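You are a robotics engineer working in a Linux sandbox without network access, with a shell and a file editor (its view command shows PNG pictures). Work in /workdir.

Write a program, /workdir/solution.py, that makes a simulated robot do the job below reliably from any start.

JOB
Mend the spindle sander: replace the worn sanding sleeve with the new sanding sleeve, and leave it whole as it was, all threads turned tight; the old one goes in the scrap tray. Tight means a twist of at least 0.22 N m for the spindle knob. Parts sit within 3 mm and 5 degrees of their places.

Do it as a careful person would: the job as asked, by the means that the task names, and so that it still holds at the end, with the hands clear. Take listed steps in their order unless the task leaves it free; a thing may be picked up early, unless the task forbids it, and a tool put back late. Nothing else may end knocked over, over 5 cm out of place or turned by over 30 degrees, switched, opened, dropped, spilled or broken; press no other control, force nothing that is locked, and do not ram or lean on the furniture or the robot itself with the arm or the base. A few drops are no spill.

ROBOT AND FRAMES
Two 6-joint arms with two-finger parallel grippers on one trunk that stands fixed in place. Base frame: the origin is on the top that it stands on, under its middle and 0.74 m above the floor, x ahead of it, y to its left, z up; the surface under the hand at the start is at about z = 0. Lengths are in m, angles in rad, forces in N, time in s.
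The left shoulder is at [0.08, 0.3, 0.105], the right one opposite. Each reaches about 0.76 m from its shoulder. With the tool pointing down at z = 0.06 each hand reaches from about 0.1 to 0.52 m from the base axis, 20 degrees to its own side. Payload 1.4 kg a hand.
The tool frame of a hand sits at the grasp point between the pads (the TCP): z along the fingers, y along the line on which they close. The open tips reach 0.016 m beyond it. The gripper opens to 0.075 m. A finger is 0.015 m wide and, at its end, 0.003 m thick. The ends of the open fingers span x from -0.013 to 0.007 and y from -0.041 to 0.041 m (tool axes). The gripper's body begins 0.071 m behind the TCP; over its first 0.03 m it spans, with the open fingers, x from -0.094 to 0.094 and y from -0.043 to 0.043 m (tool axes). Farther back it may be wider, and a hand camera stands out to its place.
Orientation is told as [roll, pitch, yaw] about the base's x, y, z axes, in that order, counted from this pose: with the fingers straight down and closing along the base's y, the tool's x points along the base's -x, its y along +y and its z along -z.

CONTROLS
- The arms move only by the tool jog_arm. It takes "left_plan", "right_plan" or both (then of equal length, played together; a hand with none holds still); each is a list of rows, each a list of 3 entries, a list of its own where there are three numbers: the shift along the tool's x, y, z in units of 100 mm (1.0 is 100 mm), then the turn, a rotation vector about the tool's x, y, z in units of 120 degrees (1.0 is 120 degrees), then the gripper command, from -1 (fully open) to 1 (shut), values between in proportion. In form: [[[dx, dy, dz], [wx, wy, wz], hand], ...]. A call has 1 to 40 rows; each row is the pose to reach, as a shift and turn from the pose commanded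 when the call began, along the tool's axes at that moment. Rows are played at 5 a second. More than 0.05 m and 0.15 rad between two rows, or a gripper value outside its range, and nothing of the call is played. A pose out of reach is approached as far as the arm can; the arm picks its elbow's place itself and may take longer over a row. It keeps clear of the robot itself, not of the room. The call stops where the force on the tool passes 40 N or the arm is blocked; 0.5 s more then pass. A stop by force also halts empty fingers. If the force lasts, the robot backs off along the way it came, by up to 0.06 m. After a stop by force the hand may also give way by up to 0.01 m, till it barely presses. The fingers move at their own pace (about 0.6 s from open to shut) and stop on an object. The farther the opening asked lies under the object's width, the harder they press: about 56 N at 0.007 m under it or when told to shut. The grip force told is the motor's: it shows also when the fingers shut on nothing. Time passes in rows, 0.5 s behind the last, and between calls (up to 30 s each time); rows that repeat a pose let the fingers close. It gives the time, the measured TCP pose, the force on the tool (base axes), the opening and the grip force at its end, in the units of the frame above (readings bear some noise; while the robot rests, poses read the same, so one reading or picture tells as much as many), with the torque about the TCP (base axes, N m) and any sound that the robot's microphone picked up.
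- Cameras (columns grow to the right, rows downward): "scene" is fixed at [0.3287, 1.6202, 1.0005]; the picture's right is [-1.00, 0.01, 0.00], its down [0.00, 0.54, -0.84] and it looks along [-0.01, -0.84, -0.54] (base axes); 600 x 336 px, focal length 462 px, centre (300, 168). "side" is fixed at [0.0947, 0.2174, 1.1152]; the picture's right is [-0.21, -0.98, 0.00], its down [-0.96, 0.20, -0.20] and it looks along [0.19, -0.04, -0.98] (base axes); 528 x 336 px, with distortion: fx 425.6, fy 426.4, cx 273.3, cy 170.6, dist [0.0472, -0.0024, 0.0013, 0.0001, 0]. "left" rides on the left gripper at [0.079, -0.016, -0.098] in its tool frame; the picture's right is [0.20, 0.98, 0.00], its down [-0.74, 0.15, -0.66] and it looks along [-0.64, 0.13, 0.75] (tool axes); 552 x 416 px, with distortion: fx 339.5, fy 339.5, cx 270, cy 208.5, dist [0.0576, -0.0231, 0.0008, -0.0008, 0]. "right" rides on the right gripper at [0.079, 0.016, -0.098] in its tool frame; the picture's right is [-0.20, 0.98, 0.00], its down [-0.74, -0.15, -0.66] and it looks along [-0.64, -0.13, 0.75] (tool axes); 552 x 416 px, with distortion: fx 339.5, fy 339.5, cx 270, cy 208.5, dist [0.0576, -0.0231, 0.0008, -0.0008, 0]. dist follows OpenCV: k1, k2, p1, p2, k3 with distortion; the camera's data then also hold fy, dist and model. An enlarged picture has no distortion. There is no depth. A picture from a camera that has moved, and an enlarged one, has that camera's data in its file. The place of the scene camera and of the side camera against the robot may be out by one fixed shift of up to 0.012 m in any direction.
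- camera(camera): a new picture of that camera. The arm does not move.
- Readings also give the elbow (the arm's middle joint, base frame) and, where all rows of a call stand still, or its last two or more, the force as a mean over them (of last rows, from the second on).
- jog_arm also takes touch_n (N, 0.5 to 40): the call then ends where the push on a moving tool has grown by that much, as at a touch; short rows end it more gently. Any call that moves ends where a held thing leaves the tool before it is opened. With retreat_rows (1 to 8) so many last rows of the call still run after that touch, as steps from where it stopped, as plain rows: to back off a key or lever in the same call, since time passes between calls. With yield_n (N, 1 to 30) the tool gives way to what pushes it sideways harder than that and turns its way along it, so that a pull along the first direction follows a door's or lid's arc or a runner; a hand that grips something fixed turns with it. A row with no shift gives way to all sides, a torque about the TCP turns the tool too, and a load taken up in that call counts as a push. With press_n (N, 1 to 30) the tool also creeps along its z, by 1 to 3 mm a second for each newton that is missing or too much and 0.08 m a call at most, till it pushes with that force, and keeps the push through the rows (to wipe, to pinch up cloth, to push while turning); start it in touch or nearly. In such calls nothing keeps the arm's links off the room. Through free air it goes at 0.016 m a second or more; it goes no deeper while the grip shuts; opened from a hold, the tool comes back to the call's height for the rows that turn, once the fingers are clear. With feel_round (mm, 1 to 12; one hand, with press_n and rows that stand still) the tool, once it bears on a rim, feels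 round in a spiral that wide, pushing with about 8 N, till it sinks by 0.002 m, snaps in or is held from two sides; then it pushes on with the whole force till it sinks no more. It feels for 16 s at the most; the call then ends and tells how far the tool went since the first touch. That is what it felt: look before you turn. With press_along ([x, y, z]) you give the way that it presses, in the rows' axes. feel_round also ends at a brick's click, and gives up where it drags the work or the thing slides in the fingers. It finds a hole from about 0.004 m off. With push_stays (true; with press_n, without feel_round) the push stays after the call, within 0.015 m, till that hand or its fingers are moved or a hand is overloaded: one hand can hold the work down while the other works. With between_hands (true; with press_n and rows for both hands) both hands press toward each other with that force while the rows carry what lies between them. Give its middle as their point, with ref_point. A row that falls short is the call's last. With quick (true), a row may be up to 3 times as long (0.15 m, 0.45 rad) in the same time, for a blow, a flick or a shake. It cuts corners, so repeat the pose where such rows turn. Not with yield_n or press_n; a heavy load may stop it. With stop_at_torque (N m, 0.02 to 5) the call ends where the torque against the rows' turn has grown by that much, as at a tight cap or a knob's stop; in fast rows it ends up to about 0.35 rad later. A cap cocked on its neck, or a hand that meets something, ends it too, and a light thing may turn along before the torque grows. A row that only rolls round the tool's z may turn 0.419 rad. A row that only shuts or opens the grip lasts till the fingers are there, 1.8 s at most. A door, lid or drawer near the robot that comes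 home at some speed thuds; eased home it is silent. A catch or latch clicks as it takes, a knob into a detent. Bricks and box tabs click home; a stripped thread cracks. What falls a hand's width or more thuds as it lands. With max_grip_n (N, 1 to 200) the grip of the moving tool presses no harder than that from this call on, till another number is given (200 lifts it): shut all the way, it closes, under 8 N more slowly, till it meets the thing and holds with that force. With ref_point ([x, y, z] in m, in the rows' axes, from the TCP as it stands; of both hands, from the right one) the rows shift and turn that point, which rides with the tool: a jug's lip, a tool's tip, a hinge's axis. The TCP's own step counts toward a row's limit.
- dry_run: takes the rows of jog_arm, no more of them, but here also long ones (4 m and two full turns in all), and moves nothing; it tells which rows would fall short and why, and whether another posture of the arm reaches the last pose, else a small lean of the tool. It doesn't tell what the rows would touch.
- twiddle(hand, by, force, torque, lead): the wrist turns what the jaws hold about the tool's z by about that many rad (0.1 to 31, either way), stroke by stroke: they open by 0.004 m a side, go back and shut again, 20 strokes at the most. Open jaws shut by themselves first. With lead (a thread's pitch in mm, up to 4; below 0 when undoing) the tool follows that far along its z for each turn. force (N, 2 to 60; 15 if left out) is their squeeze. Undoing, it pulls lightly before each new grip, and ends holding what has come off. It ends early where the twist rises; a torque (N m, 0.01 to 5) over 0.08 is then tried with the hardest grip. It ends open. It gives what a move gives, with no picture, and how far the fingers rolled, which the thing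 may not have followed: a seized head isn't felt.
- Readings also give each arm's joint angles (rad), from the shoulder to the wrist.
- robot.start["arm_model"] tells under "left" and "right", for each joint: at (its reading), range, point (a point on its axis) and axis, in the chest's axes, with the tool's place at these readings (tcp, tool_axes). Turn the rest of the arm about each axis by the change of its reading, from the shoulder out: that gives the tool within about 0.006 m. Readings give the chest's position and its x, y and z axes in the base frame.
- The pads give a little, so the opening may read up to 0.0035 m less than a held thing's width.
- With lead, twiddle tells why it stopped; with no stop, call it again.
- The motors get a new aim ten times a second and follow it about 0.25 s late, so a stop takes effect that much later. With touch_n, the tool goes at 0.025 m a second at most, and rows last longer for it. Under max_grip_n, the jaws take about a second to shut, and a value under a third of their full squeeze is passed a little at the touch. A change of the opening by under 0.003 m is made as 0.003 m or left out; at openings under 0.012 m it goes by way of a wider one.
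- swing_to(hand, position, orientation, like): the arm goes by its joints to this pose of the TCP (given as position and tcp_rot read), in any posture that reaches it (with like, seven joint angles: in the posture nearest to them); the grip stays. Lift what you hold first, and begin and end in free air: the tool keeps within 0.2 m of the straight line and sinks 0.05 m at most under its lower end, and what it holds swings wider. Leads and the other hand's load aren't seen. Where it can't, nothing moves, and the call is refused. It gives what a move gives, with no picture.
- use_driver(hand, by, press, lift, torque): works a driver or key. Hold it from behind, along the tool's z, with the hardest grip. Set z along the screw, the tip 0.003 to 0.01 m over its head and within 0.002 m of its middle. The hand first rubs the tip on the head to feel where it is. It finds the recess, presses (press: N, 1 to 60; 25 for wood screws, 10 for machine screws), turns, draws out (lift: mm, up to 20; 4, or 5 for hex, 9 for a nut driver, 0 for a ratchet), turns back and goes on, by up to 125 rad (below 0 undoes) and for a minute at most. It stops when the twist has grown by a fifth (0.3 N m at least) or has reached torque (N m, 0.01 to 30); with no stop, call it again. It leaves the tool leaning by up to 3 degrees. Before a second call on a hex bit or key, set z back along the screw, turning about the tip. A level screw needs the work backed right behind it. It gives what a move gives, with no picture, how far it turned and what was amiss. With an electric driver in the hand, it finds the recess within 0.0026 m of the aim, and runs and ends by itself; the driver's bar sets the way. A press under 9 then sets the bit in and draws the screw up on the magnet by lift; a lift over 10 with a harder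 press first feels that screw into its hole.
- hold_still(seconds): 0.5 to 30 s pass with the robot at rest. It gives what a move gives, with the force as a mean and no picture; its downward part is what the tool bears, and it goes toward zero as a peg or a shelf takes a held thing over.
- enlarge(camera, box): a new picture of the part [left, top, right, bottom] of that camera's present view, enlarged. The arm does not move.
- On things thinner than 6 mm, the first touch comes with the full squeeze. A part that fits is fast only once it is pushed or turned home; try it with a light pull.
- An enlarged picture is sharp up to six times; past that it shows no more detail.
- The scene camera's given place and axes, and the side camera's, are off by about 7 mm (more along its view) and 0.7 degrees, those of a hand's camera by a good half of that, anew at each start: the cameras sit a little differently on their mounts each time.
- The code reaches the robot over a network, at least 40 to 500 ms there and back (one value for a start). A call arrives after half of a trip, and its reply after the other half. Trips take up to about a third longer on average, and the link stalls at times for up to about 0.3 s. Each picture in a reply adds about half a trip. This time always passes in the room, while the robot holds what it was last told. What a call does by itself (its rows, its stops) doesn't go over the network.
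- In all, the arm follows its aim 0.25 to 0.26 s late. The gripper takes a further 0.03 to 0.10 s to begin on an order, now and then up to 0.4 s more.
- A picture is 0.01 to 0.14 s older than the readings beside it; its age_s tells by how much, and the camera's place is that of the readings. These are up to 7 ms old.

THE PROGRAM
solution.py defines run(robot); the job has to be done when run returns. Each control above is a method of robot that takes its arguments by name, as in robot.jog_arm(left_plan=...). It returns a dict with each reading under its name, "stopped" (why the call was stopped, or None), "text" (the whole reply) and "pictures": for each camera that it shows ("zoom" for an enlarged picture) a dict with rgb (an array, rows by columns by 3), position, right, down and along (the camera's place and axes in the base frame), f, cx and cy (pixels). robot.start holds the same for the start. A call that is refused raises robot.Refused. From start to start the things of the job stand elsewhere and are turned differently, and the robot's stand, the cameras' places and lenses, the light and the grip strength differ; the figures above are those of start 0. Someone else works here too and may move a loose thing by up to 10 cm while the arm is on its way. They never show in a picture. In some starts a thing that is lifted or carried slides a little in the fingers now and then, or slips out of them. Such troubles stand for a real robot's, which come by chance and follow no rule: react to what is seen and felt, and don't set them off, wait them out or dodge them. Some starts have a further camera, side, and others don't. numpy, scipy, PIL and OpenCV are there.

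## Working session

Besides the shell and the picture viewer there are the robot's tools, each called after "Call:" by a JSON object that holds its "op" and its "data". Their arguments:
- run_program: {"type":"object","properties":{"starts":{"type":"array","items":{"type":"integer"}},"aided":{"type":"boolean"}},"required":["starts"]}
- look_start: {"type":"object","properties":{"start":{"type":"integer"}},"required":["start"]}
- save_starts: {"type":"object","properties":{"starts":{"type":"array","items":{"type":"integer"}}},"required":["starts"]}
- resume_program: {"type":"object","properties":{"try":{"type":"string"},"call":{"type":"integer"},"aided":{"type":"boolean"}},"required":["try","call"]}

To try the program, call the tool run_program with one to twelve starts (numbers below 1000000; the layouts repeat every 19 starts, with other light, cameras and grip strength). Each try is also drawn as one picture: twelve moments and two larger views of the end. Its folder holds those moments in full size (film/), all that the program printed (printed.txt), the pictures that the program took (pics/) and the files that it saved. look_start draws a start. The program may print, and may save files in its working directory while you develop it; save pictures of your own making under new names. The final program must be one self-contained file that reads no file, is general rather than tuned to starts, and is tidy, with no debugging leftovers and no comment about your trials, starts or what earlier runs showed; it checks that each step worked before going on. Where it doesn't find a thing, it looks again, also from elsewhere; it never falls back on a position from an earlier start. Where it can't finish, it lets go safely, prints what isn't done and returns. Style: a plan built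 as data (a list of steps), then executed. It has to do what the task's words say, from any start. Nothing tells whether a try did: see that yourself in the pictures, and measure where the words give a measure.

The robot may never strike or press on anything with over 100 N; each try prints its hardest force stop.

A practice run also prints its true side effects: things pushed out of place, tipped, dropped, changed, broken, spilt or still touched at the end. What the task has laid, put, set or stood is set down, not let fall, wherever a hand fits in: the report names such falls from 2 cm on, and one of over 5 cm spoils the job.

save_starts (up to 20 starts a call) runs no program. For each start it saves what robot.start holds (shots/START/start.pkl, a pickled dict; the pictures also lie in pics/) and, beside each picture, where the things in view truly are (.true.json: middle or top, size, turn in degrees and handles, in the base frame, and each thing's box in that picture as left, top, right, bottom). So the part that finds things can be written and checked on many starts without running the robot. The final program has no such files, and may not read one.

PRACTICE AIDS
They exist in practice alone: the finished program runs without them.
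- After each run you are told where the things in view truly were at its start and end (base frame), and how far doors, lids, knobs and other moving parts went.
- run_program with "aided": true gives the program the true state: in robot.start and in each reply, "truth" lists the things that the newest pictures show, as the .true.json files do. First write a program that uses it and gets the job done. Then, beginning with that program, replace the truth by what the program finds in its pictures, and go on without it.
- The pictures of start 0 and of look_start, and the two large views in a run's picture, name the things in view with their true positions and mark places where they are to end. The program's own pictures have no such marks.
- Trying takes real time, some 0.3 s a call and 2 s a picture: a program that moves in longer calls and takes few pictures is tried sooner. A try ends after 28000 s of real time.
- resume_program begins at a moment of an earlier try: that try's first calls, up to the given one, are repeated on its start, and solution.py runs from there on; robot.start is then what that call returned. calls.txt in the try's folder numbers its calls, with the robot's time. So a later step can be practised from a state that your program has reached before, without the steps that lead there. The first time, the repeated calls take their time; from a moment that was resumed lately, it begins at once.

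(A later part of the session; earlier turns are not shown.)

View /workdir/dev/m_scene0.png

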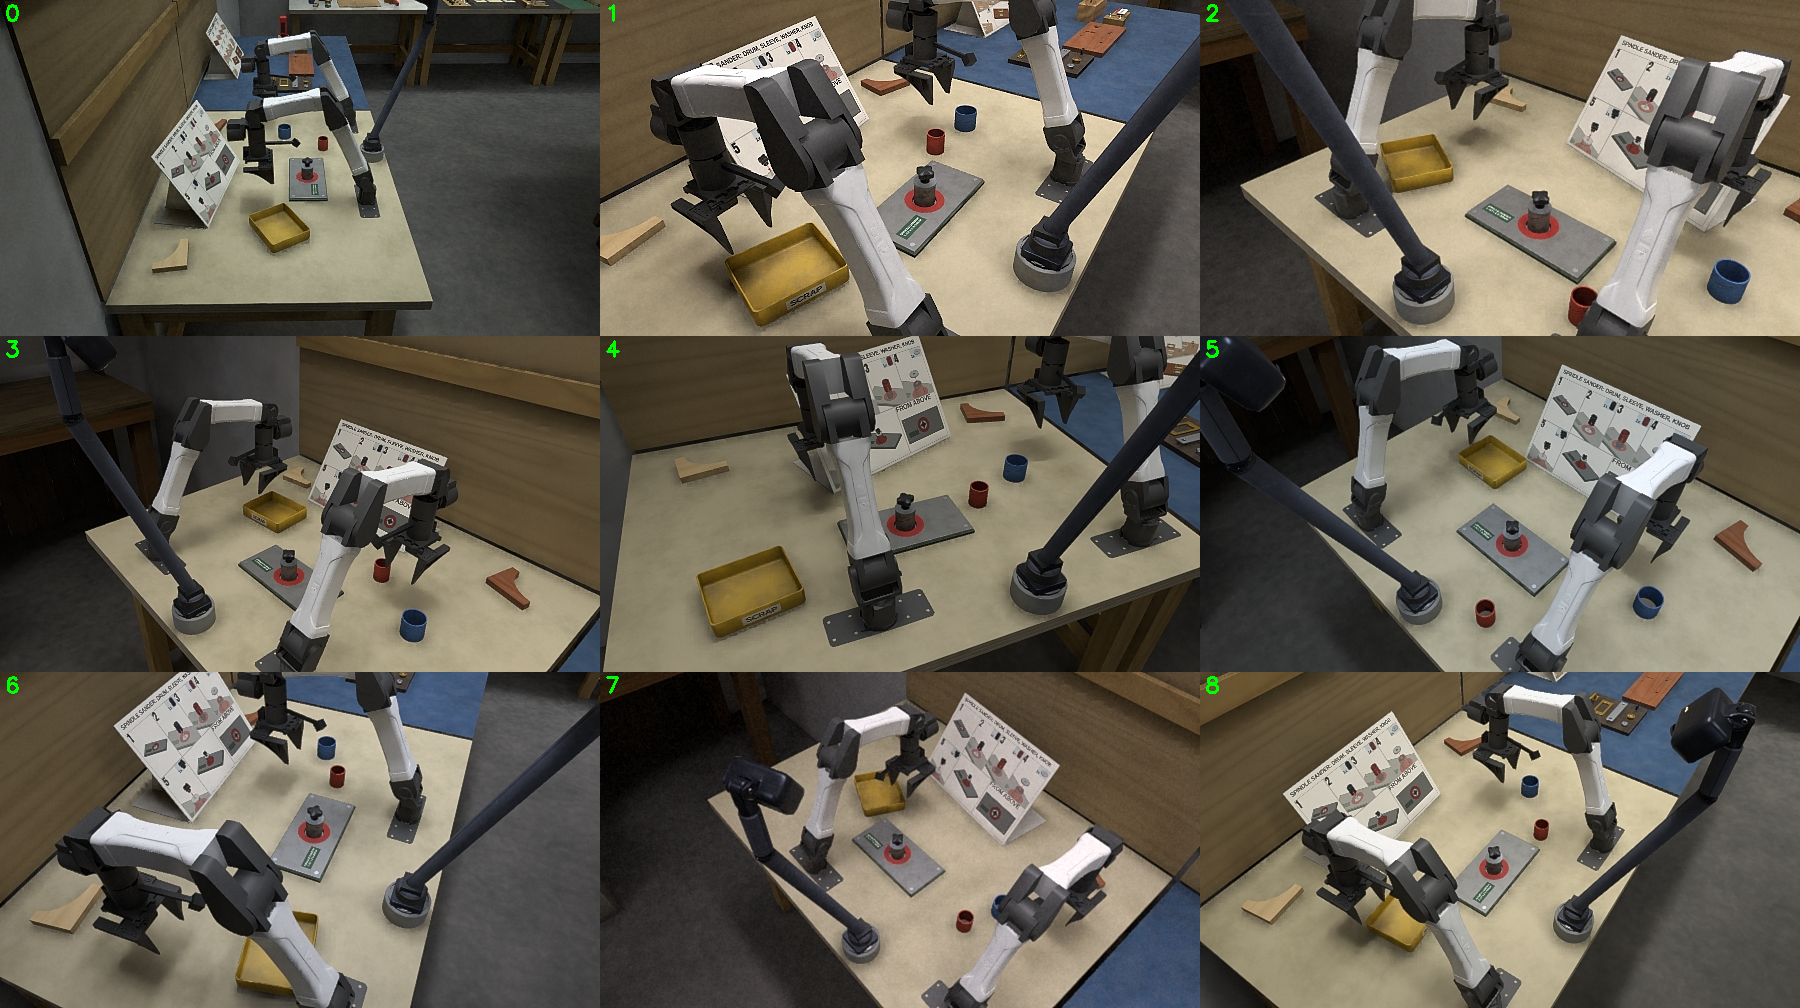

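View /workdir/dev/m_scene1.png

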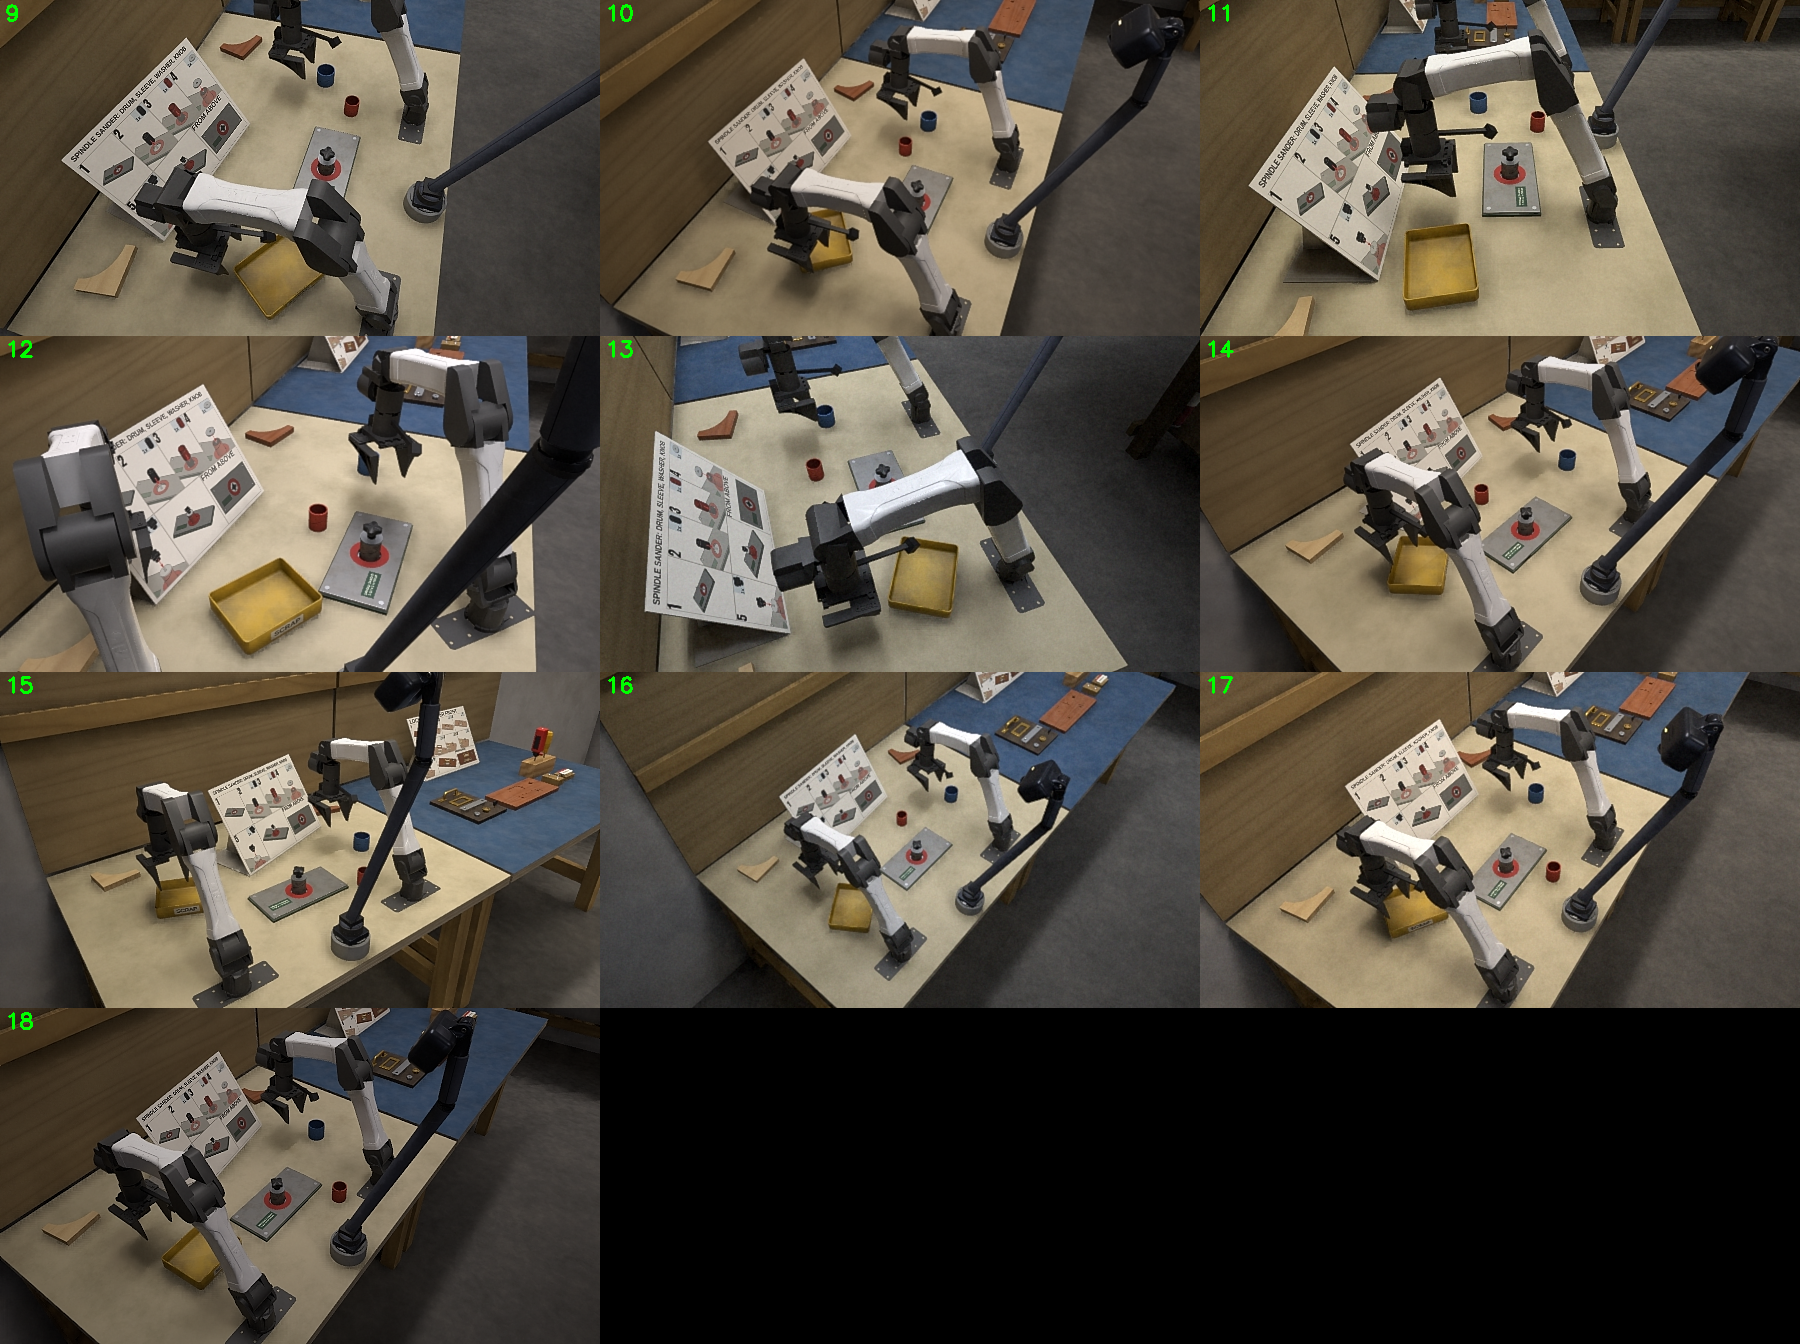

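View /workdir/dev/m_side0.png

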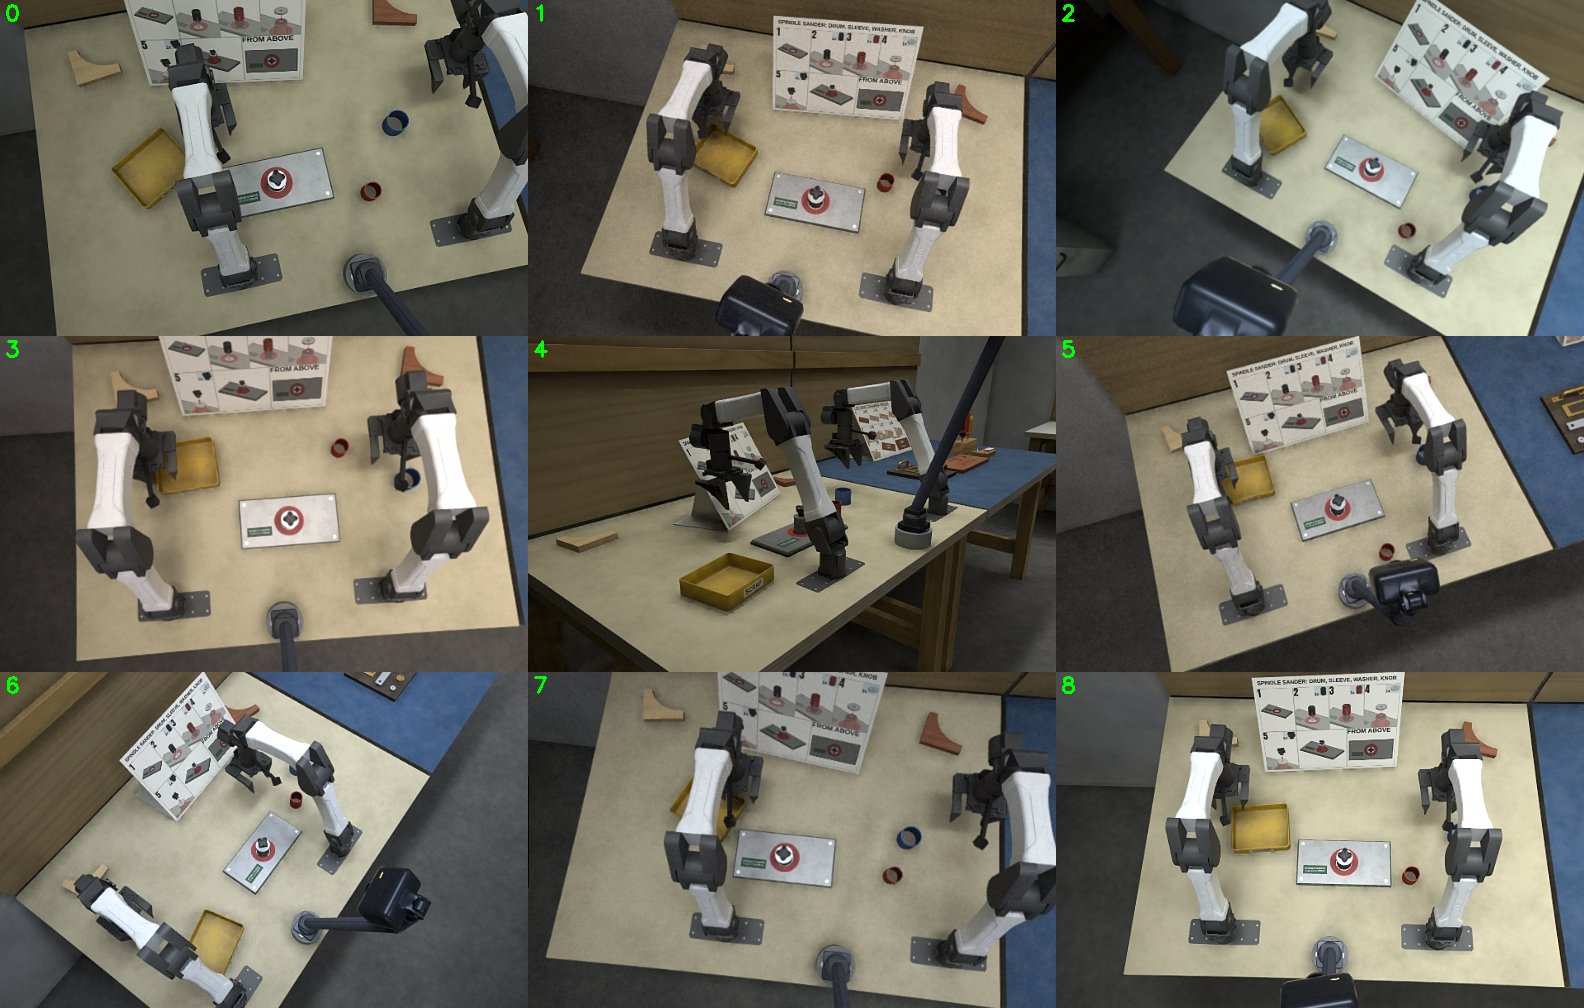

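```bash
cd /workdir; cat > solution.py <<'E'
import numpy as np, cv2, pickle
from scipy.spatial.transform import Rotation as Rot
R0=np.diag([-1.,1,-1])
def rot(r): return Rot.from_euler('xyz',r).as_matrix()@R0
def save(n,p): cv2.imwrite(n+'.png',p['rgb'][:,:,::-1])
def run(robot):
    s=robot.start
    print(dir(robot))
    r=robot.enlarge(camera='side',box=[195,0,350,100]); print(r['text']); save('leaf',r['pictures']['zoom'])
    print({k:v for k,v in r['pictures']['zoom'].items() if k!='rgb'}, r['pictures']['zoom']['rgb'].shape)
    r=robot.enlarge(camera='scene',box=[260,160,330,220]); save('sp',r['pictures']['zoom'])
    print({k:v for k,v in r['pictures']['zoom'].items() if k!='rgb'}, r['pictures']['zoom']['rgb'].shape)
    r=robot.jog_arm(right_plan=[[[0,0,-0.3],[0,0,0],-1],[[0,0,-0.6],[0,0,0],-1]]); print(r['text']); print(r.keys(), r['pictures'].keys())
    r=robot.swing_to(hand='right',position=[0.27,-0.035,0.16],orientation=[0,0,0.9]); print(r['text'])
    r=robot.camera(camera='right'); print(r['text']); save('r1',r['pictures']['right'])
    r=robot.dry_run(right_plan=[[[0,0,-0.3],[0,0,0],-1]]); print(r)
    r=robot.enlarge(camera='right',box=[170,0,370,160]); save('r1z',r['pictures']['zoom'])
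    print({k:v for k,v in r['pictures']['zoom'].items() if k!='rgb'}, r['pictures']['zoom']['rgb'].shape)
    r=robot.hold_still(seconds=1); print(r['text'])
    print(r.get('truth'))
E
```

```text
(no output)
```

Call:
{"op": "run_program", "data": {"starts": [8], "aided": true}}

```text
start 8: the program crashed; ended at 1 s after 4 calls; force stops 0; side effects: none; picture: runs/002_start8/film.png
truly, at the start (base frame, m): new sanding sleeve middle [0.231, -0.229, 0.025], turned 23.0 degrees; spindle washer middle [0.27, -0.035, 0.061], turned -90.0 degrees; spindle knob middle [0.27, -0.035, 0.077], turned -90.0 degrees; worn sanding sleeve middle [0.27, -0.035, 0.033], turned -90.0 degrees; scrap tray top [0.368, 0.218, 0.004], turned -84.0 degrees; wide sanding sleeve middle [0.36, -0.375, 0.025], turned -90.0 degrees; scrap tray middle [0.368, 0.218, 0.02], turned -84.0 degrees; maple shelf bracket middle [0.698, 0.383, 0.01], turned -82.0 degrees; cherry shelf bracket middle [0.694, -0.465, 0.01], turned -104.0 degrees; spindle sander leaflet middle [0.675, 0.019, 0.133], turned -86.0 degrees
truly, at the end (base frame, m): new sanding sleeve middle [0.231, -0.229, 0.025], turned 23.0 degrees; spindle washer middle [0.27, -0.035, 0.061], turned -90.0 degrees; spindle knob middle [0.27, -0.035, 0.077], turned -90.0 degrees; worn sanding sleeve middle [0.27, -0.035, 0.033], turned -90.0 degrees; scrap tray top [0.368, 0.218, 0.004], turned -84.0 degrees; scrap tray middle [0.368, 0.218, 0.02], turned -84.0 degrees; wide sanding sleeve middle [0.36, -0.375, 0.025], turned -90.0 degrees; maple shelf bracket middle [0.698, 0.383, 0.01], turned -82.0 degrees; cherry shelf bracket middle [0.694, -0.465, 0.01], turned -104.0 degrees; spindle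 sander leaflet middle [0.675, 0.019, 0.133], turned -86.0 degrees
,  0.    ]), 'down': array([-0.9458, -0.024 , -0.324 ]), 'along': array([ 0.3239,  0.0082, -0.9461]), 'f': 1526.9, 'cx': 266.6, 'cy': 572.3, 'age_s': 0.045} (335, 528, 3)
{'position': array([-0.189 ,  0.6444,  1.0591]), 'right': array([-0.8319, -0.5549,  0.    ]), 'down': array([-0.4146,  0.6216, -0.6647]), 'along': array([ 0.3688, -0.5529, -0.7471]), 'f': 2584.8, 'cx': 328.0, 'cy': 44.8, 'age_s': 0.049} (336, 600, 3)
time: 1.2
left_position: [0.3966, 0.2969, 0.117]
left_tcp_rot: [-0.003, 0.026, 0.0]
left_wrist_force: [0.6, 0.4, -0.7]
left_torque: [0.02, 0.03, 0.0]
left_gripper_width: 0.0749
left_gripper_force: 0.1
left_joint angles: [0.005, 0.45, 0.0, 1.309, 1.41, 1.567, 0.007]
left_elbow: [0.195, 0.299, 0.343]
right_position: [0.3967, -0.2967, 0.1459]
right_tcp_rot: [0.002, 0.026, -0.009]
right_wrist_force: [-2.6, -0.2, -1.6]
right_torque: [-0.02, 0.0, -0.05]
right_gripper_width: 0.0749
right_gripper_force: 0.0
right_joint angles: [0.007, 0.466, 0.0, 1.169, 1.532, 1.569, 0.016]
right_elbow: [0.1981, -0.299, 0.341]
right hand out of reach, approached as far as the arm can: row 1 (row 1: joint 4 at its end (1 is at the shoulder); short by 0.01 m and 0.0 rad)
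right joints allow a turn about the tool's z of: [2.094, -2.094]
chest position: [-0.0002, -0.0001, 0.105]
chest axes: [[1.0, 0.0, 0.0], [0.0, 1.0, 0.0], [0.0, 0.0, 1.0]]
dict_keys(['stopped', 'text', 'time', 'left_position', 'left_tcp_rot', 'left_wrist_force', 'left_torque', 'left_gripper_width', 'left_gripper_force', 'left_joint angles', 'left_elbow', 'right_position', 'right_tcp_rot', 'right_wrist_force', 'right_torque', 'right_gripper_width', 'right_gripper_force', 'right_joint angles', 'right_elbow', 'right hand out of reach, approached as far as the arm can', "right joints allow a turn about the tool's z of", 'chest position', 'chest axes', 'truth', 'pictures']) dict_keys([])
Traceback (most recent call last):
  File "solution.py", line 14, in run
    r=robot.swing_to(hand='right',position=[0.27,-0.035,0.16],orientation=[0,0,0.9]); print(r['text'])
Refused: it found no way there; nothing moved
```

```bash
cd /workdir; ls -R runs/002_start8 | head -40; cat runs/002_start8/calls.txt; head -c 2500 runs/002_start8/printed.txt
```

```text
runs/002_start8:
calls.txt
film
film.png
leaf.png
pics
printed.txt
solution.py
sp.png

runs/002_start8/film:
00_0s.png
01_0s.png
02_0s.png
03_0s.png
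04_0s.png
05_0s.png
06_1s.png
07_1s.png
08_1s.png
09_1s.png
10_1s.png
11_1s.png

runs/002_start8/pics:
000_left.json
000_left.png
000_right.json
000_right.png
000_scene.json
000_scene.png
000_side.json
000_side.png
001_zoom.json
001_zoom.png
002_zoom.json
002_zoom.png
1 0.1 s enlarge
2 0.3 s enlarge
3 1.2 s jog_arm
['Refused', '__class__', '__delattr__', '__dict__', '__dir__', '__doc__', '__eq__', '__firstlineno__', '__format__', '__ge__', '__getattr__', '__getattribute__', '__getstate__', '__gt__', '__hash__', '__init__', '__init_subclass__', '__le__', '__lt__', '__module__', '__ne__', '__new__', '__reduce__', '__reduce_ex__', '__repr__', '__setattr__', '__sizeof__', '__static_attributes__', '__str__', '__subclasshook__', '__weakref__', '_answer', '_n', 'start']
3.38 times; it has an f, cx and cy of its own
{'position': array([-0.1141, -0.015 ,  1.3016]), 'right': array([ 0.0254, -0.9997,  0.    ]), 'down': array([-0.9458, -0.024 , -0.324 ]), 'along': array([ 0.3239,  0.0082, -0.9461]), 'f': 1526.9, 'cx': 266.6, 'cy': 572.3, 'age_s': 0.045} (335, 528, 3)
{'position': array([-0.189 ,  0.6444,  1.0591]), 'right': array([-0.8319, -0.5549,  0.    ]), 'down': array([-0.4146,  0.6216, -0.6647]), 'along': array([ 0.3688, -0.5529, -0.7471]), 'f': 2584.8, 'cx': 328.0, 'cy': 44.8, 'age_s': 0.049} (336, 600, 3)
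time: 1.2
left_position: [0.3966, 0.2969, 0.117]
left_tcp_rot: [-0.003, 0.026, 0.0]
left_wrist_force: [0.6, 0.4, -0.7]
left_torque: [0.02, 0.03, 0.0]
left_gripper_width: 0.0749
left_gripper_force: 0.1
left_joint angles: [0.005, 0.45, 0.0, 1.309, 1.41, 1.567, 0.007]
left_elbow: [0.195, 0.299, 0.343]
right_position: [0.3967, -0.2967, 0.1459]
right_tcp_rot: [0.002, 0.026, -0.009]
right_wrist_force: [-2.6, -0.2, -1.6]
right_torque: [-0.02, 0.0, -0.05]
right_gripper_width: 0.0749
right_gripper_force: 0.0
right_joint angles: [0.007, 0.466, 0.0, 1.169, 1.532, 1.569, 0.016]
right_elbow: [0.1981, -0.299, 0.341]
right hand out of reach, approached as far as the arm can: row 1 (row 1: joint 4 at its end (1 is at the shoulder); short by 0.01 m and 0.0 rad)
right joints allow a turn about the tool's z of: [2.094, -2.094]
chest position: [-0.0002, -0.0001, 0.105]
chest axes: [[1.0, 0.0, 0.0], [0.0, 1.0, 0.0], [0.0, 0.0, 1.0]]
dict_keys(['stopped', 'text', 'time', 'left_position', 'left_tcp_rot', 'left_wrist_force', 'left_torque', 'left_gripper_width', 'left_gripper_force', 'left_joint angles', 'left_elbow', 'right_position', 'right_tcp_rot', 'right_wrist_force', 'right_torque', 'right_gripper_width', 'right_gripper_force', 'right_joint angles', 'right_elbow', 'right hand out of reach, approached as far as the arm can', "right joints allow a turn about the tool's z of", 'chest position', 'chest axes', 'truth', 'pictures']) dict_keys([])
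Traceback (most recent call last):
```

View /workdir/runs/002_start8/leaf.png

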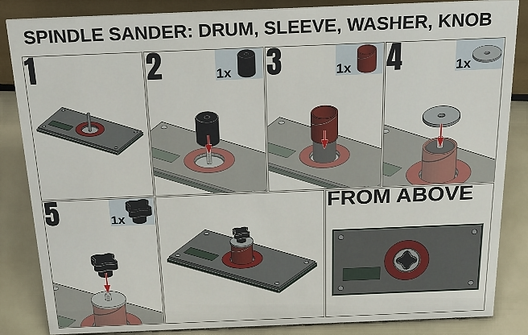

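View /workdir/runs/002_start8/sp.png

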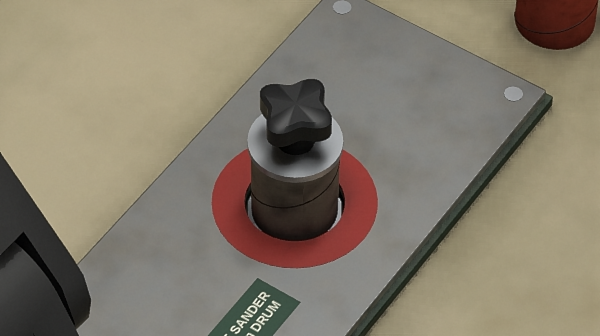

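```bash
cd /workdir; cat > dev/kin.py <<'E'
import numpy as np,pickle
from scipy.spatial.transform import Rotation as Rot
from scipy.optimize import least_squares
R0=np.diag([-1.,1,-1])
def rot(r): return Rot.from_euler('xyz',r).as_matrix()@R0
class Kin:
    def __init__(s,m,chest):
        s.idx=[0,1,3,4,5,6]
        s.at=np.array(m['at'])[s.idx]; s.rng=np.array(m['range'])[s.idx]
        s.pt=np.array(m['point'])[s.idx]+chest; s.ax=np.array(m['axis'])[s.idx]; s.ax/=np.linalg.norm(s.ax,axis=1)[:,None]
        s.p=np.array(m['tcp'])+chest; s.R=np.array(m['tool_axes']).T
    def fk(s,q):
        R=np.eye(3);t=np.zeros(3)
        for a,p,d in zip(s.ax,s.pt,q-s.at):
            r=Rot.from_rotvec(a*d).as_matrix()
            t=R@(p-r@p)+t;R=R@r
        return R@s.p+t,R@s.R
    def ik(s,p,R,q0=None):
        def f(q):
            a,b=s.fk(q); return np.r_[a-p,0.2*Rot.from_matrix(b@R.T).as_rotvec()]
        r=least_squares(f,s.at if q0 is None else q0)
        return r.x,np.linalg.norm(r.fun)
if __name__=='__main__':
    s=pickle.load(open('shots/8/start.pkl','rb'))
    k=Kin(s['arm_model']['right'],np.array(s['chest position']))
    p,R=k.fk(k.at); print(p,R,rot(s['right_tcp_rot']))
    print(k.pt,k.ax,k.rng)
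    for r in np.arange(0.08,0.62,0.03):
        out=[]
        for z in [0.01,0.04,0.08,0.1,0.12,0.14,0.16,0.18,0.2]:
            q,e=k.ik(np.array([0.06+r,-0.3,z]),R0)
            m=np.min(np.r_[q-k.rng[:,0],k.rng[:,1]-q][[1,2,3,7,8,9]])
            out.append('%5.2f%s'%(m,'!' if e>1e-3 else ' '))
        print('%.2f'%r,' '.join(out), np.round(q,2))
E
python3 dev/kin.py
```

```text
[ 0.3967 -0.297   0.1245] [[-0.9995  0.0093 -0.0309]
 [ 0.0093  1.      0.0021]
 [ 0.0309  0.0019 -0.9995]] [[-9.99479058e-01  9.03086778e-03 -3.09847644e-02]
 [ 8.99555441e-03  9.99958721e-01  1.27891074e-03]
 [ 3.09950351e-02  9.99519372e-04 -9.99519039e-01]]
[[ 0.0598 -0.3001  0.0641]
 [ 0.0798 -0.3     0.105 ]
 [ 0.1968 -0.2992  0.3417]
 [ 0.4481 -0.2977  0.3633]
 [ 0.4853 -0.2975  0.2881]
 [ 0.4448 -0.2976  0.2541]] [[ 0.          0.          1.        ]
 [-0.00619988  0.99998078  0.        ]
 [-0.00619988  0.99998078  0.        ]
 [-0.00619988  0.99998078  0.        ]
 [-0.99950325 -0.00620002  0.0309001 ]
 [-0.03090063  0.00210004 -0.99952026]] [[-2.58309  3.01942]
 [-1.53589  2.05949]
 [ 0.03491  3.05433]
 [-1.53589  1.53589]
 [ 0.03491  3.10669]
 [-2.05949  2.05949]]
0.08  0.38   0.39   0.22   0.14   0.07  -0.01  -0.08  -0.15  -0.22  [ 0.   -0.5   1.89  1.75  1.57  0.  ]
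0.11  0.46   0.47   0.29   0.21   0.13   0.06  -0.02  -0.09  -0.17  [ 0.   -0.39  1.83  1.7   1.57  0.  ]
0.14  0.55   0.52   0.34   0.26   0.18   0.10   0.03  -0.05  -0.13  [ 0.   -0.29  1.77  1.66  1.57  0.  ]
0.17  0.65   0.55   0.38   0.29   0.21   0.14   0.06  -0.02  -0.10  [ 0.   -0.18  1.68  1.63  1.57  0.  ]
0.20  0.70   0.56   0.40   0.31   0.23   0.15   0.08  -0.00  -0.08  [ 0.   -0.07  1.59  1.62  1.57  0.  ]
0.23  0.69   0.56   0.40   0.32   0.24   0.16   0.08   0.00  -0.08  [0.   0.05 1.48 1.62 1.57 0.  ]
0.26  0.67   0.55   0.39   0.31   0.23   0.15   0.07  -0.01  -0.10  [0.   0.17 1.34 1.63 1.57 0.  ]
0.29  0.63   0.52   0.37   0.29   0.21   0.13   0.05  -0.04  -0.13  [0.   0.29 1.19 1.66 1.57 0.  ]
0.32  0.59   0.48   0.33   0.25   0.17   0.09   0.01  -0.08  -0.18  [0.   0.43 0.99 1.72 1.57 0.  ]
0.35  0.53   0.43   0.28   0.20   0.12   0.03  -0.06  -0.16  -0.29  [0.   0.61 0.7  1.82 1.57 0.  ]
0.38  0.46   0.36   0.21   0.13   0.04  -0.06  -0.17  -0.34  -0.47! [0.   0.87 0.24 2.01 1.57 0.  ]
0.41  0.37   0.27   0.11   0.01  -0.10  -0.27  -0.38! -0.39! -0.40! [0.   0.89 0.24 1.93 1.57 0.  ]
0.44  0.25   0.13  -0.09  -0.26! -0.27! -0.29! -0.30! -0.31! -0.32! [0.   0.9  0.24 1.86 1.57 0.  ]
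0.47 -0.01  -0.12! -0.16! -0.18! -0.20! -0.21! -0.22! -0.23! -0.24! [0.   0.92 0.24 1.78 1.57 0.  ]
0.50 -0.01! -0.04! -0.09! -0.10! -0.12! -0.13! -0.14! -0.15! -0.16! [0.   0.93 0.24 1.69 1.57 0.  ]
0.53  0.07!  0.03! -0.01! -0.02! -0.04! -0.05! -0.06! -0.07! -0.07! [0.   0.95 0.24 1.61 1.57 0.  ]
0.56  0.15!  0.11!  0.08!  0.06!  0.05!  0.04!  0.03!  0.02!  0.01! [0.   0.97 0.24 1.52 1.57 0.  ]
0.59  0.20!  0.20!  0.16!  0.14!  0.13!  0.12!  0.11!  0.10!  0.10! [ 0.    0.99  0.24  1.44  1.57 -0.  ]
0.62  0.20!  0.20!  0.20!  0.20!  0.20!  0.20!  0.20!  0.19!  0.19! [ 0.    1.01  0.24  1.35  1.57 -0.  ]
```

```bash
cd /workdir; cat > dev/lib0.py <<'E'
import numpy as np, cv2, pickle, time
from scipy.spatial.transform import Rotation as Rot
from scipy.optimize import least_squares
np.set_printoptions(precision=4,suppress=True,linewidth=200)
R0=np.diag([-1.,1,-1])
def rot(r): return Rot.from_euler('xyz',r).as_matrix()@R0
def eul(R): return Rot.from_matrix(R@R0).as_euler('xyz')
def rv(v): return Rot.from_rotvec(v).as_matrix()
def vr(R): return Rot.from_matrix(R).as_rotvec()
class Log:
    def __init__(s,robot): s.r=robot; s.log=[('start',{},robot.start)]; s.last=robot.start; s.start=robot.start; s.Refused=robot.Refused
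    def __getattr__(s,n):
        def f(**k):
            r=getattr(s.r,n)(**k); s.log.append((n,k,r))
            if 'left_position' in r: s.last=r
            return r
        return f
    def dump(s): pickle.dump(s.log,open('log.pkl','wb'))
def pose(b,h): return np.array(b.last[h+'_position']),rot(b.last[h+'_tcp_rot'])
def show(b,h,tag=''):
    r=b.last; print(tag,'t',r['time'],h,r[h+'_position'],r[h+'_tcp_rot'],'F',r[h+'_wrist_force'],'T',r[h+'_torque'],'w',r[h+'_gripper_width'],r[h+'_gripper_force'],r['stopped'],[k+':'+str(r[k]) for k in r if not any(k.startswith(x) for x in ('left_','right_','chest','text','time','truth','pictures','stopped','arm_model')) and 'joints allow' not in k])
GR={'left':-1,'right':-1}
def rel(b,h,dp,dr=(0,0,0),grip=None,step=0.03,hold=0,**k):
    p,R=pose(b,h)
    if grip is not None: GR[h]=grip
    dp=R.T@np.array(dp,float); dr=R.T@np.array(dr,float)
    n=int(max(1,np.ceil(np.linalg.norm(dp)/step),np.ceil(np.linalg.norm(dr)/0.12)))
    rows=[[list(dp*10*i/n),list(dr/2.0944*i/n),GR[h]] for i in list(range(1,n+1))+[n]*hold]
    return b.jog_arm(**{h+'_plan':rows},**k)
def goto(b,h,p,R,grip=None,it=1,**k):
    for i in range(it):
        p0,Ra=pose(b,h)
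        r=rel(b,h,np.array(p)-p0,vr(R@Ra.T),grip,**k)
    return r
def ori(az,tilt=0,roll=0):
    return rv([0,0,az])@rv([0,-tilt,0])@rv([0,0,roll])@R0
def azim(h,p): return np.arctan2(p[1]-(0.3 if h=='left' else -0.3),p[0]-0.06)
def save(n,p): cv2.imwrite(n+'.png',p['rgb'][:,:,::-1])
def proj(c,P):
    d=np.atleast_2d(P)-c['position']; z=d@c['along']
    return np.c_[c['cx']+c['f']*(d@c['right'])/z,c['cy']+c['f']*(d@c['down'])/z]
def truth(r,name):
    for t in r.get('truth',[]):
        if t['name']==name and 'centre' in t: return t
E
cat > dev/e1.py <<'E'
def run(robot):
    b=Log(robot)
    try:
        print(b.start['truth'])
        S=np.array([0.27,-0.035,0])
        h='right'; az=azim(h,S); u=np.array([np.cos(az),np.sin(az),0])
        goto(b,h,S-0.05*u+[0,0,0.15],ori(az)); show(b,h)
        r=b.camera(camera=h); print(r['text']); save('a',r['pictures'][h])
        goto(b,h,S+[0,0,0.135],ori(az)); show(b,h)
        for i in range(4):
            goto(b,h,S+[0,0,0.135],ori(az)); show(b,h)
        r=b.camera(camera=h); save('b',r['pictures'][h]); print(r['truth'])
        c=proj(r['pictures'][h],S+[0,0,0.05])[0]
        r=b.enlarge(camera=h,box=[int(c[0]-130),int(max(0,c[1]-98)),int(c[0]+130),int(max(0,c[1]-98))+196]); save('bz',r['pictures']['zoom'])
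        for d in ([1,0,0],[0,1,0],[0,0,1]):
            for sgn in (1,-1,-1,1):
                for i in range(4):
                    rel(b,h,np.array(d)*0.002*sgn); show(b,h,str(np.array(d)*sgn))
        h='left'; az=azim(h,S); u=np.array([np.cos(az),np.sin(az),0])
        goto(b,h,S-0.15*u+[0,0,0.13],ori(az,0.45),it=2); show(b,h)
        r=b.camera(camera=h); save('c',r['pictures'][h])
        c=proj(r['pictures'][h],S+[0,0,0.07])[0]
        r=b.enlarge(camera=h,box=[int(c[0]-130),int(max(0,c[1]-98)),int(c[0]+130),int(max(0,c[1]-98))+196]); save('cz',r['pictures']['zoom'])
    finally: b.dump()
E
cat dev/lib0.py dev/e1.py > solution.py
```

```text
(no output)
```

Call:
{"op": "run_program", "data": {"starts": [8], "aided": true}}

```text
start 8: the program ran to its end; ended at 53 s after 61 calls; force stops 0; side effects: none; picture: runs/003_start8/film.png
truly, at the start (base frame, m): new sanding sleeve middle [0.231, -0.229, 0.025], turned 23.0 degrees; spindle washer middle [0.27, -0.035, 0.061], turned -90.0 degrees; spindle knob middle [0.27, -0.035, 0.077], turned -90.0 degrees; worn sanding sleeve middle [0.27, -0.035, 0.033], turned -90.0 degrees; scrap tray top [0.368, 0.218, 0.004], turned -84.0 degrees; wide sanding sleeve middle [0.36, -0.375, 0.025], turned -90.0 degrees; scrap tray middle [0.368, 0.218, 0.02], turned -84.0 degrees; maple shelf bracket middle [0.698, 0.383, 0.01], turned -82.0 degrees; cherry shelf bracket middle [0.694, -0.465, 0.01], turned -104.0 degrees; spindle sander leaflet middle [0.675, 0.019, 0.133], turned -86.0 degrees
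truly, at the end (base frame, m): new sanding sleeve middle [0.231, -0.229, 0.025], turned 23.0 degrees; spindle washer middle [0.27, -0.035, 0.061], turned -90.0 degrees; spindle knob middle [0.27, -0.035, 0.077], turned -90.0 degrees; worn sanding sleeve middle [0.27, -0.035, 0.033], turned -90.0 degrees; scrap tray top [0.368, 0.218, 0.004], turned -84.0 degrees; scrap tray middle [0.368, 0.218, 0.02], turned -84.0 degrees; wide sanding sleeve middle [0.36, -0.375, 0.025], turned -90.0 degrees; spindle sander leaflet middle [0.675, 0.019, 0.133], turned -86.0 degrees
8, -0.0369, 0.1359] [-0.002, -0.005, 0.904] F [-1.6, -1.1, -0.7] T [0.03, 0.01, -0.02] w 0.0749 0.0 None []
[0 1 0] t 35.6 right [0.2697, -0.0349, 0.1355] [-0.002, -0.005, 0.904] F [-3.7, -5.7, -4.0] T [0.06, -0.03, 0.07] w 0.0749 0.0 None []
[0 0 1] t 36.5 right [0.2699, -0.0347, 0.1382] [-0.002, -0.007, 0.904] F [-1.5, -3.0, -1.2] T [0.0, 0.0, 0.03] w 0.0749 0.0 None []
[0 0 1] t 37.3 right [0.2699, -0.0356, 0.1403] [-0.002, -0.005, 0.902] F [0.4, 1.3, -0.2] T [0.03, 0.01, 0.01] w 0.0749 0.1 None []
[0 0 1] t 38.2 right [0.2695, -0.0352, 0.1422] [-0.002, -0.005, 0.904] F [-2.7, -4.4, -2.2] T [0.08, 0.0, 0.02] w 0.0749 0.1 None []
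[0 0 1] t 39.0 right [0.27, -0.035, 0.1439] [-0.002, -0.007, 0.904] F [-1.6, -1.0, -1.4] T [0.02, 0.01, 0.03] w 0.0749 0.1 None []
[ 0  0 -1] t 39.9 right [0.2698, -0.0352, 0.1417] [-0.002, -0.003, 0.904] F [0.7, 0.7, 1.1] T [-0.02, 0.04, 0.01] w 0.0749 0.2 None []
[ 0  0 -1] t 40.7 right [0.2697, -0.035, 0.1406] [-0.002, -0.003, 0.904] F [0.2, 0.6, 0.4] T [-0.01, 0.05, 0.04] w 0.0749 0.0 None []
[ 0  0 -1] t 41.6 right [0.2692, -0.0359, 0.1369] [-0.002, 0.003, 0.903] F [1.5, 1.0, 0.6] T [-0.02, 0.03, -0.02] w 0.0749 0.0 None []
[ 0  0 -1] t 42.4 right [0.2695, -0.0357, 0.1353] [-0.002, 0.002, 0.903] F [-1.0, -0.7, -0.5] T [-0.02, 0.03, -0.02] w 0.0749 0.1 None []
[ 0  0 -1] t 43.3 right [0.2701, -0.0352, 0.1336] [-0.002, 0.0, 0.902] F [0.6, -0.1, 0.6] T [0.01, 0.03, -0.01] w 0.0749 0.1 None []
[ 0  0 -1] t 44.1 right [0.2699, -0.0348, 0.1319] [-0.002, 0.0, 0.902] F [1.2, 0.9, 1.0] T [0.02, 0.01, 0.03] w 0.0749 0.1 None []
[ 0  0 -1] t 45.0 right [0.2694, -0.0353, 0.1297] [-0.002, 0.002, 0.902] F [1.2, 1.3, 0.6] T [0.0, -0.01, -0.01] w 0.0749 0.1 None []
[ 0  0 -1] t 45.9 right [0.27, -0.0344, 0.1287] [-0.002, 0.0, 0.902] F [-0.2, -0.8, -1.0] T [0.0, 0.03, 0.05] w 0.0749 0.0 None []
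[0 0 1] t 46.7 right [0.2699, -0.0349, 0.1289] [-0.002, 0.002, 0.902] F [-0.5, 0.1, -1.5] T [0.03, 0.0, -0.02] w 0.0749 0.0 None []
[0 0 1] t 47.5 right [0.2697, -0.0352, 0.1305] [-0.002, 0.002, 0.902] F [0.0, -1.4, -0.5] T [0.02, -0.05, 0.02] w 0.0749 0.1 None []
[0 0 1] t 48.4 right [0.27, -0.0347, 0.1332] [-0.002, -0.002, 0.902] F [0.3, 0.1, -0.5] T [0.04, -0.03, -0.01] w 0.0749 0.1 None []
[0 0 1] t 49.2 right [0.2702, -0.0348, 0.1357] [-0.002, -0.001, 0.901] F [-1.7, -1.8, -0.6] T [0.01, -0.03, 0.03] w 0.0749 0.1 None []
 t 52.7 left [0.1839, 0.0882, 0.1305] [-0.044, -0.455, -1.035] F [0.1, -1.4, 2.2] T [-0.01, -0.02, 0.08] w 0.0749 0.0 None []
```

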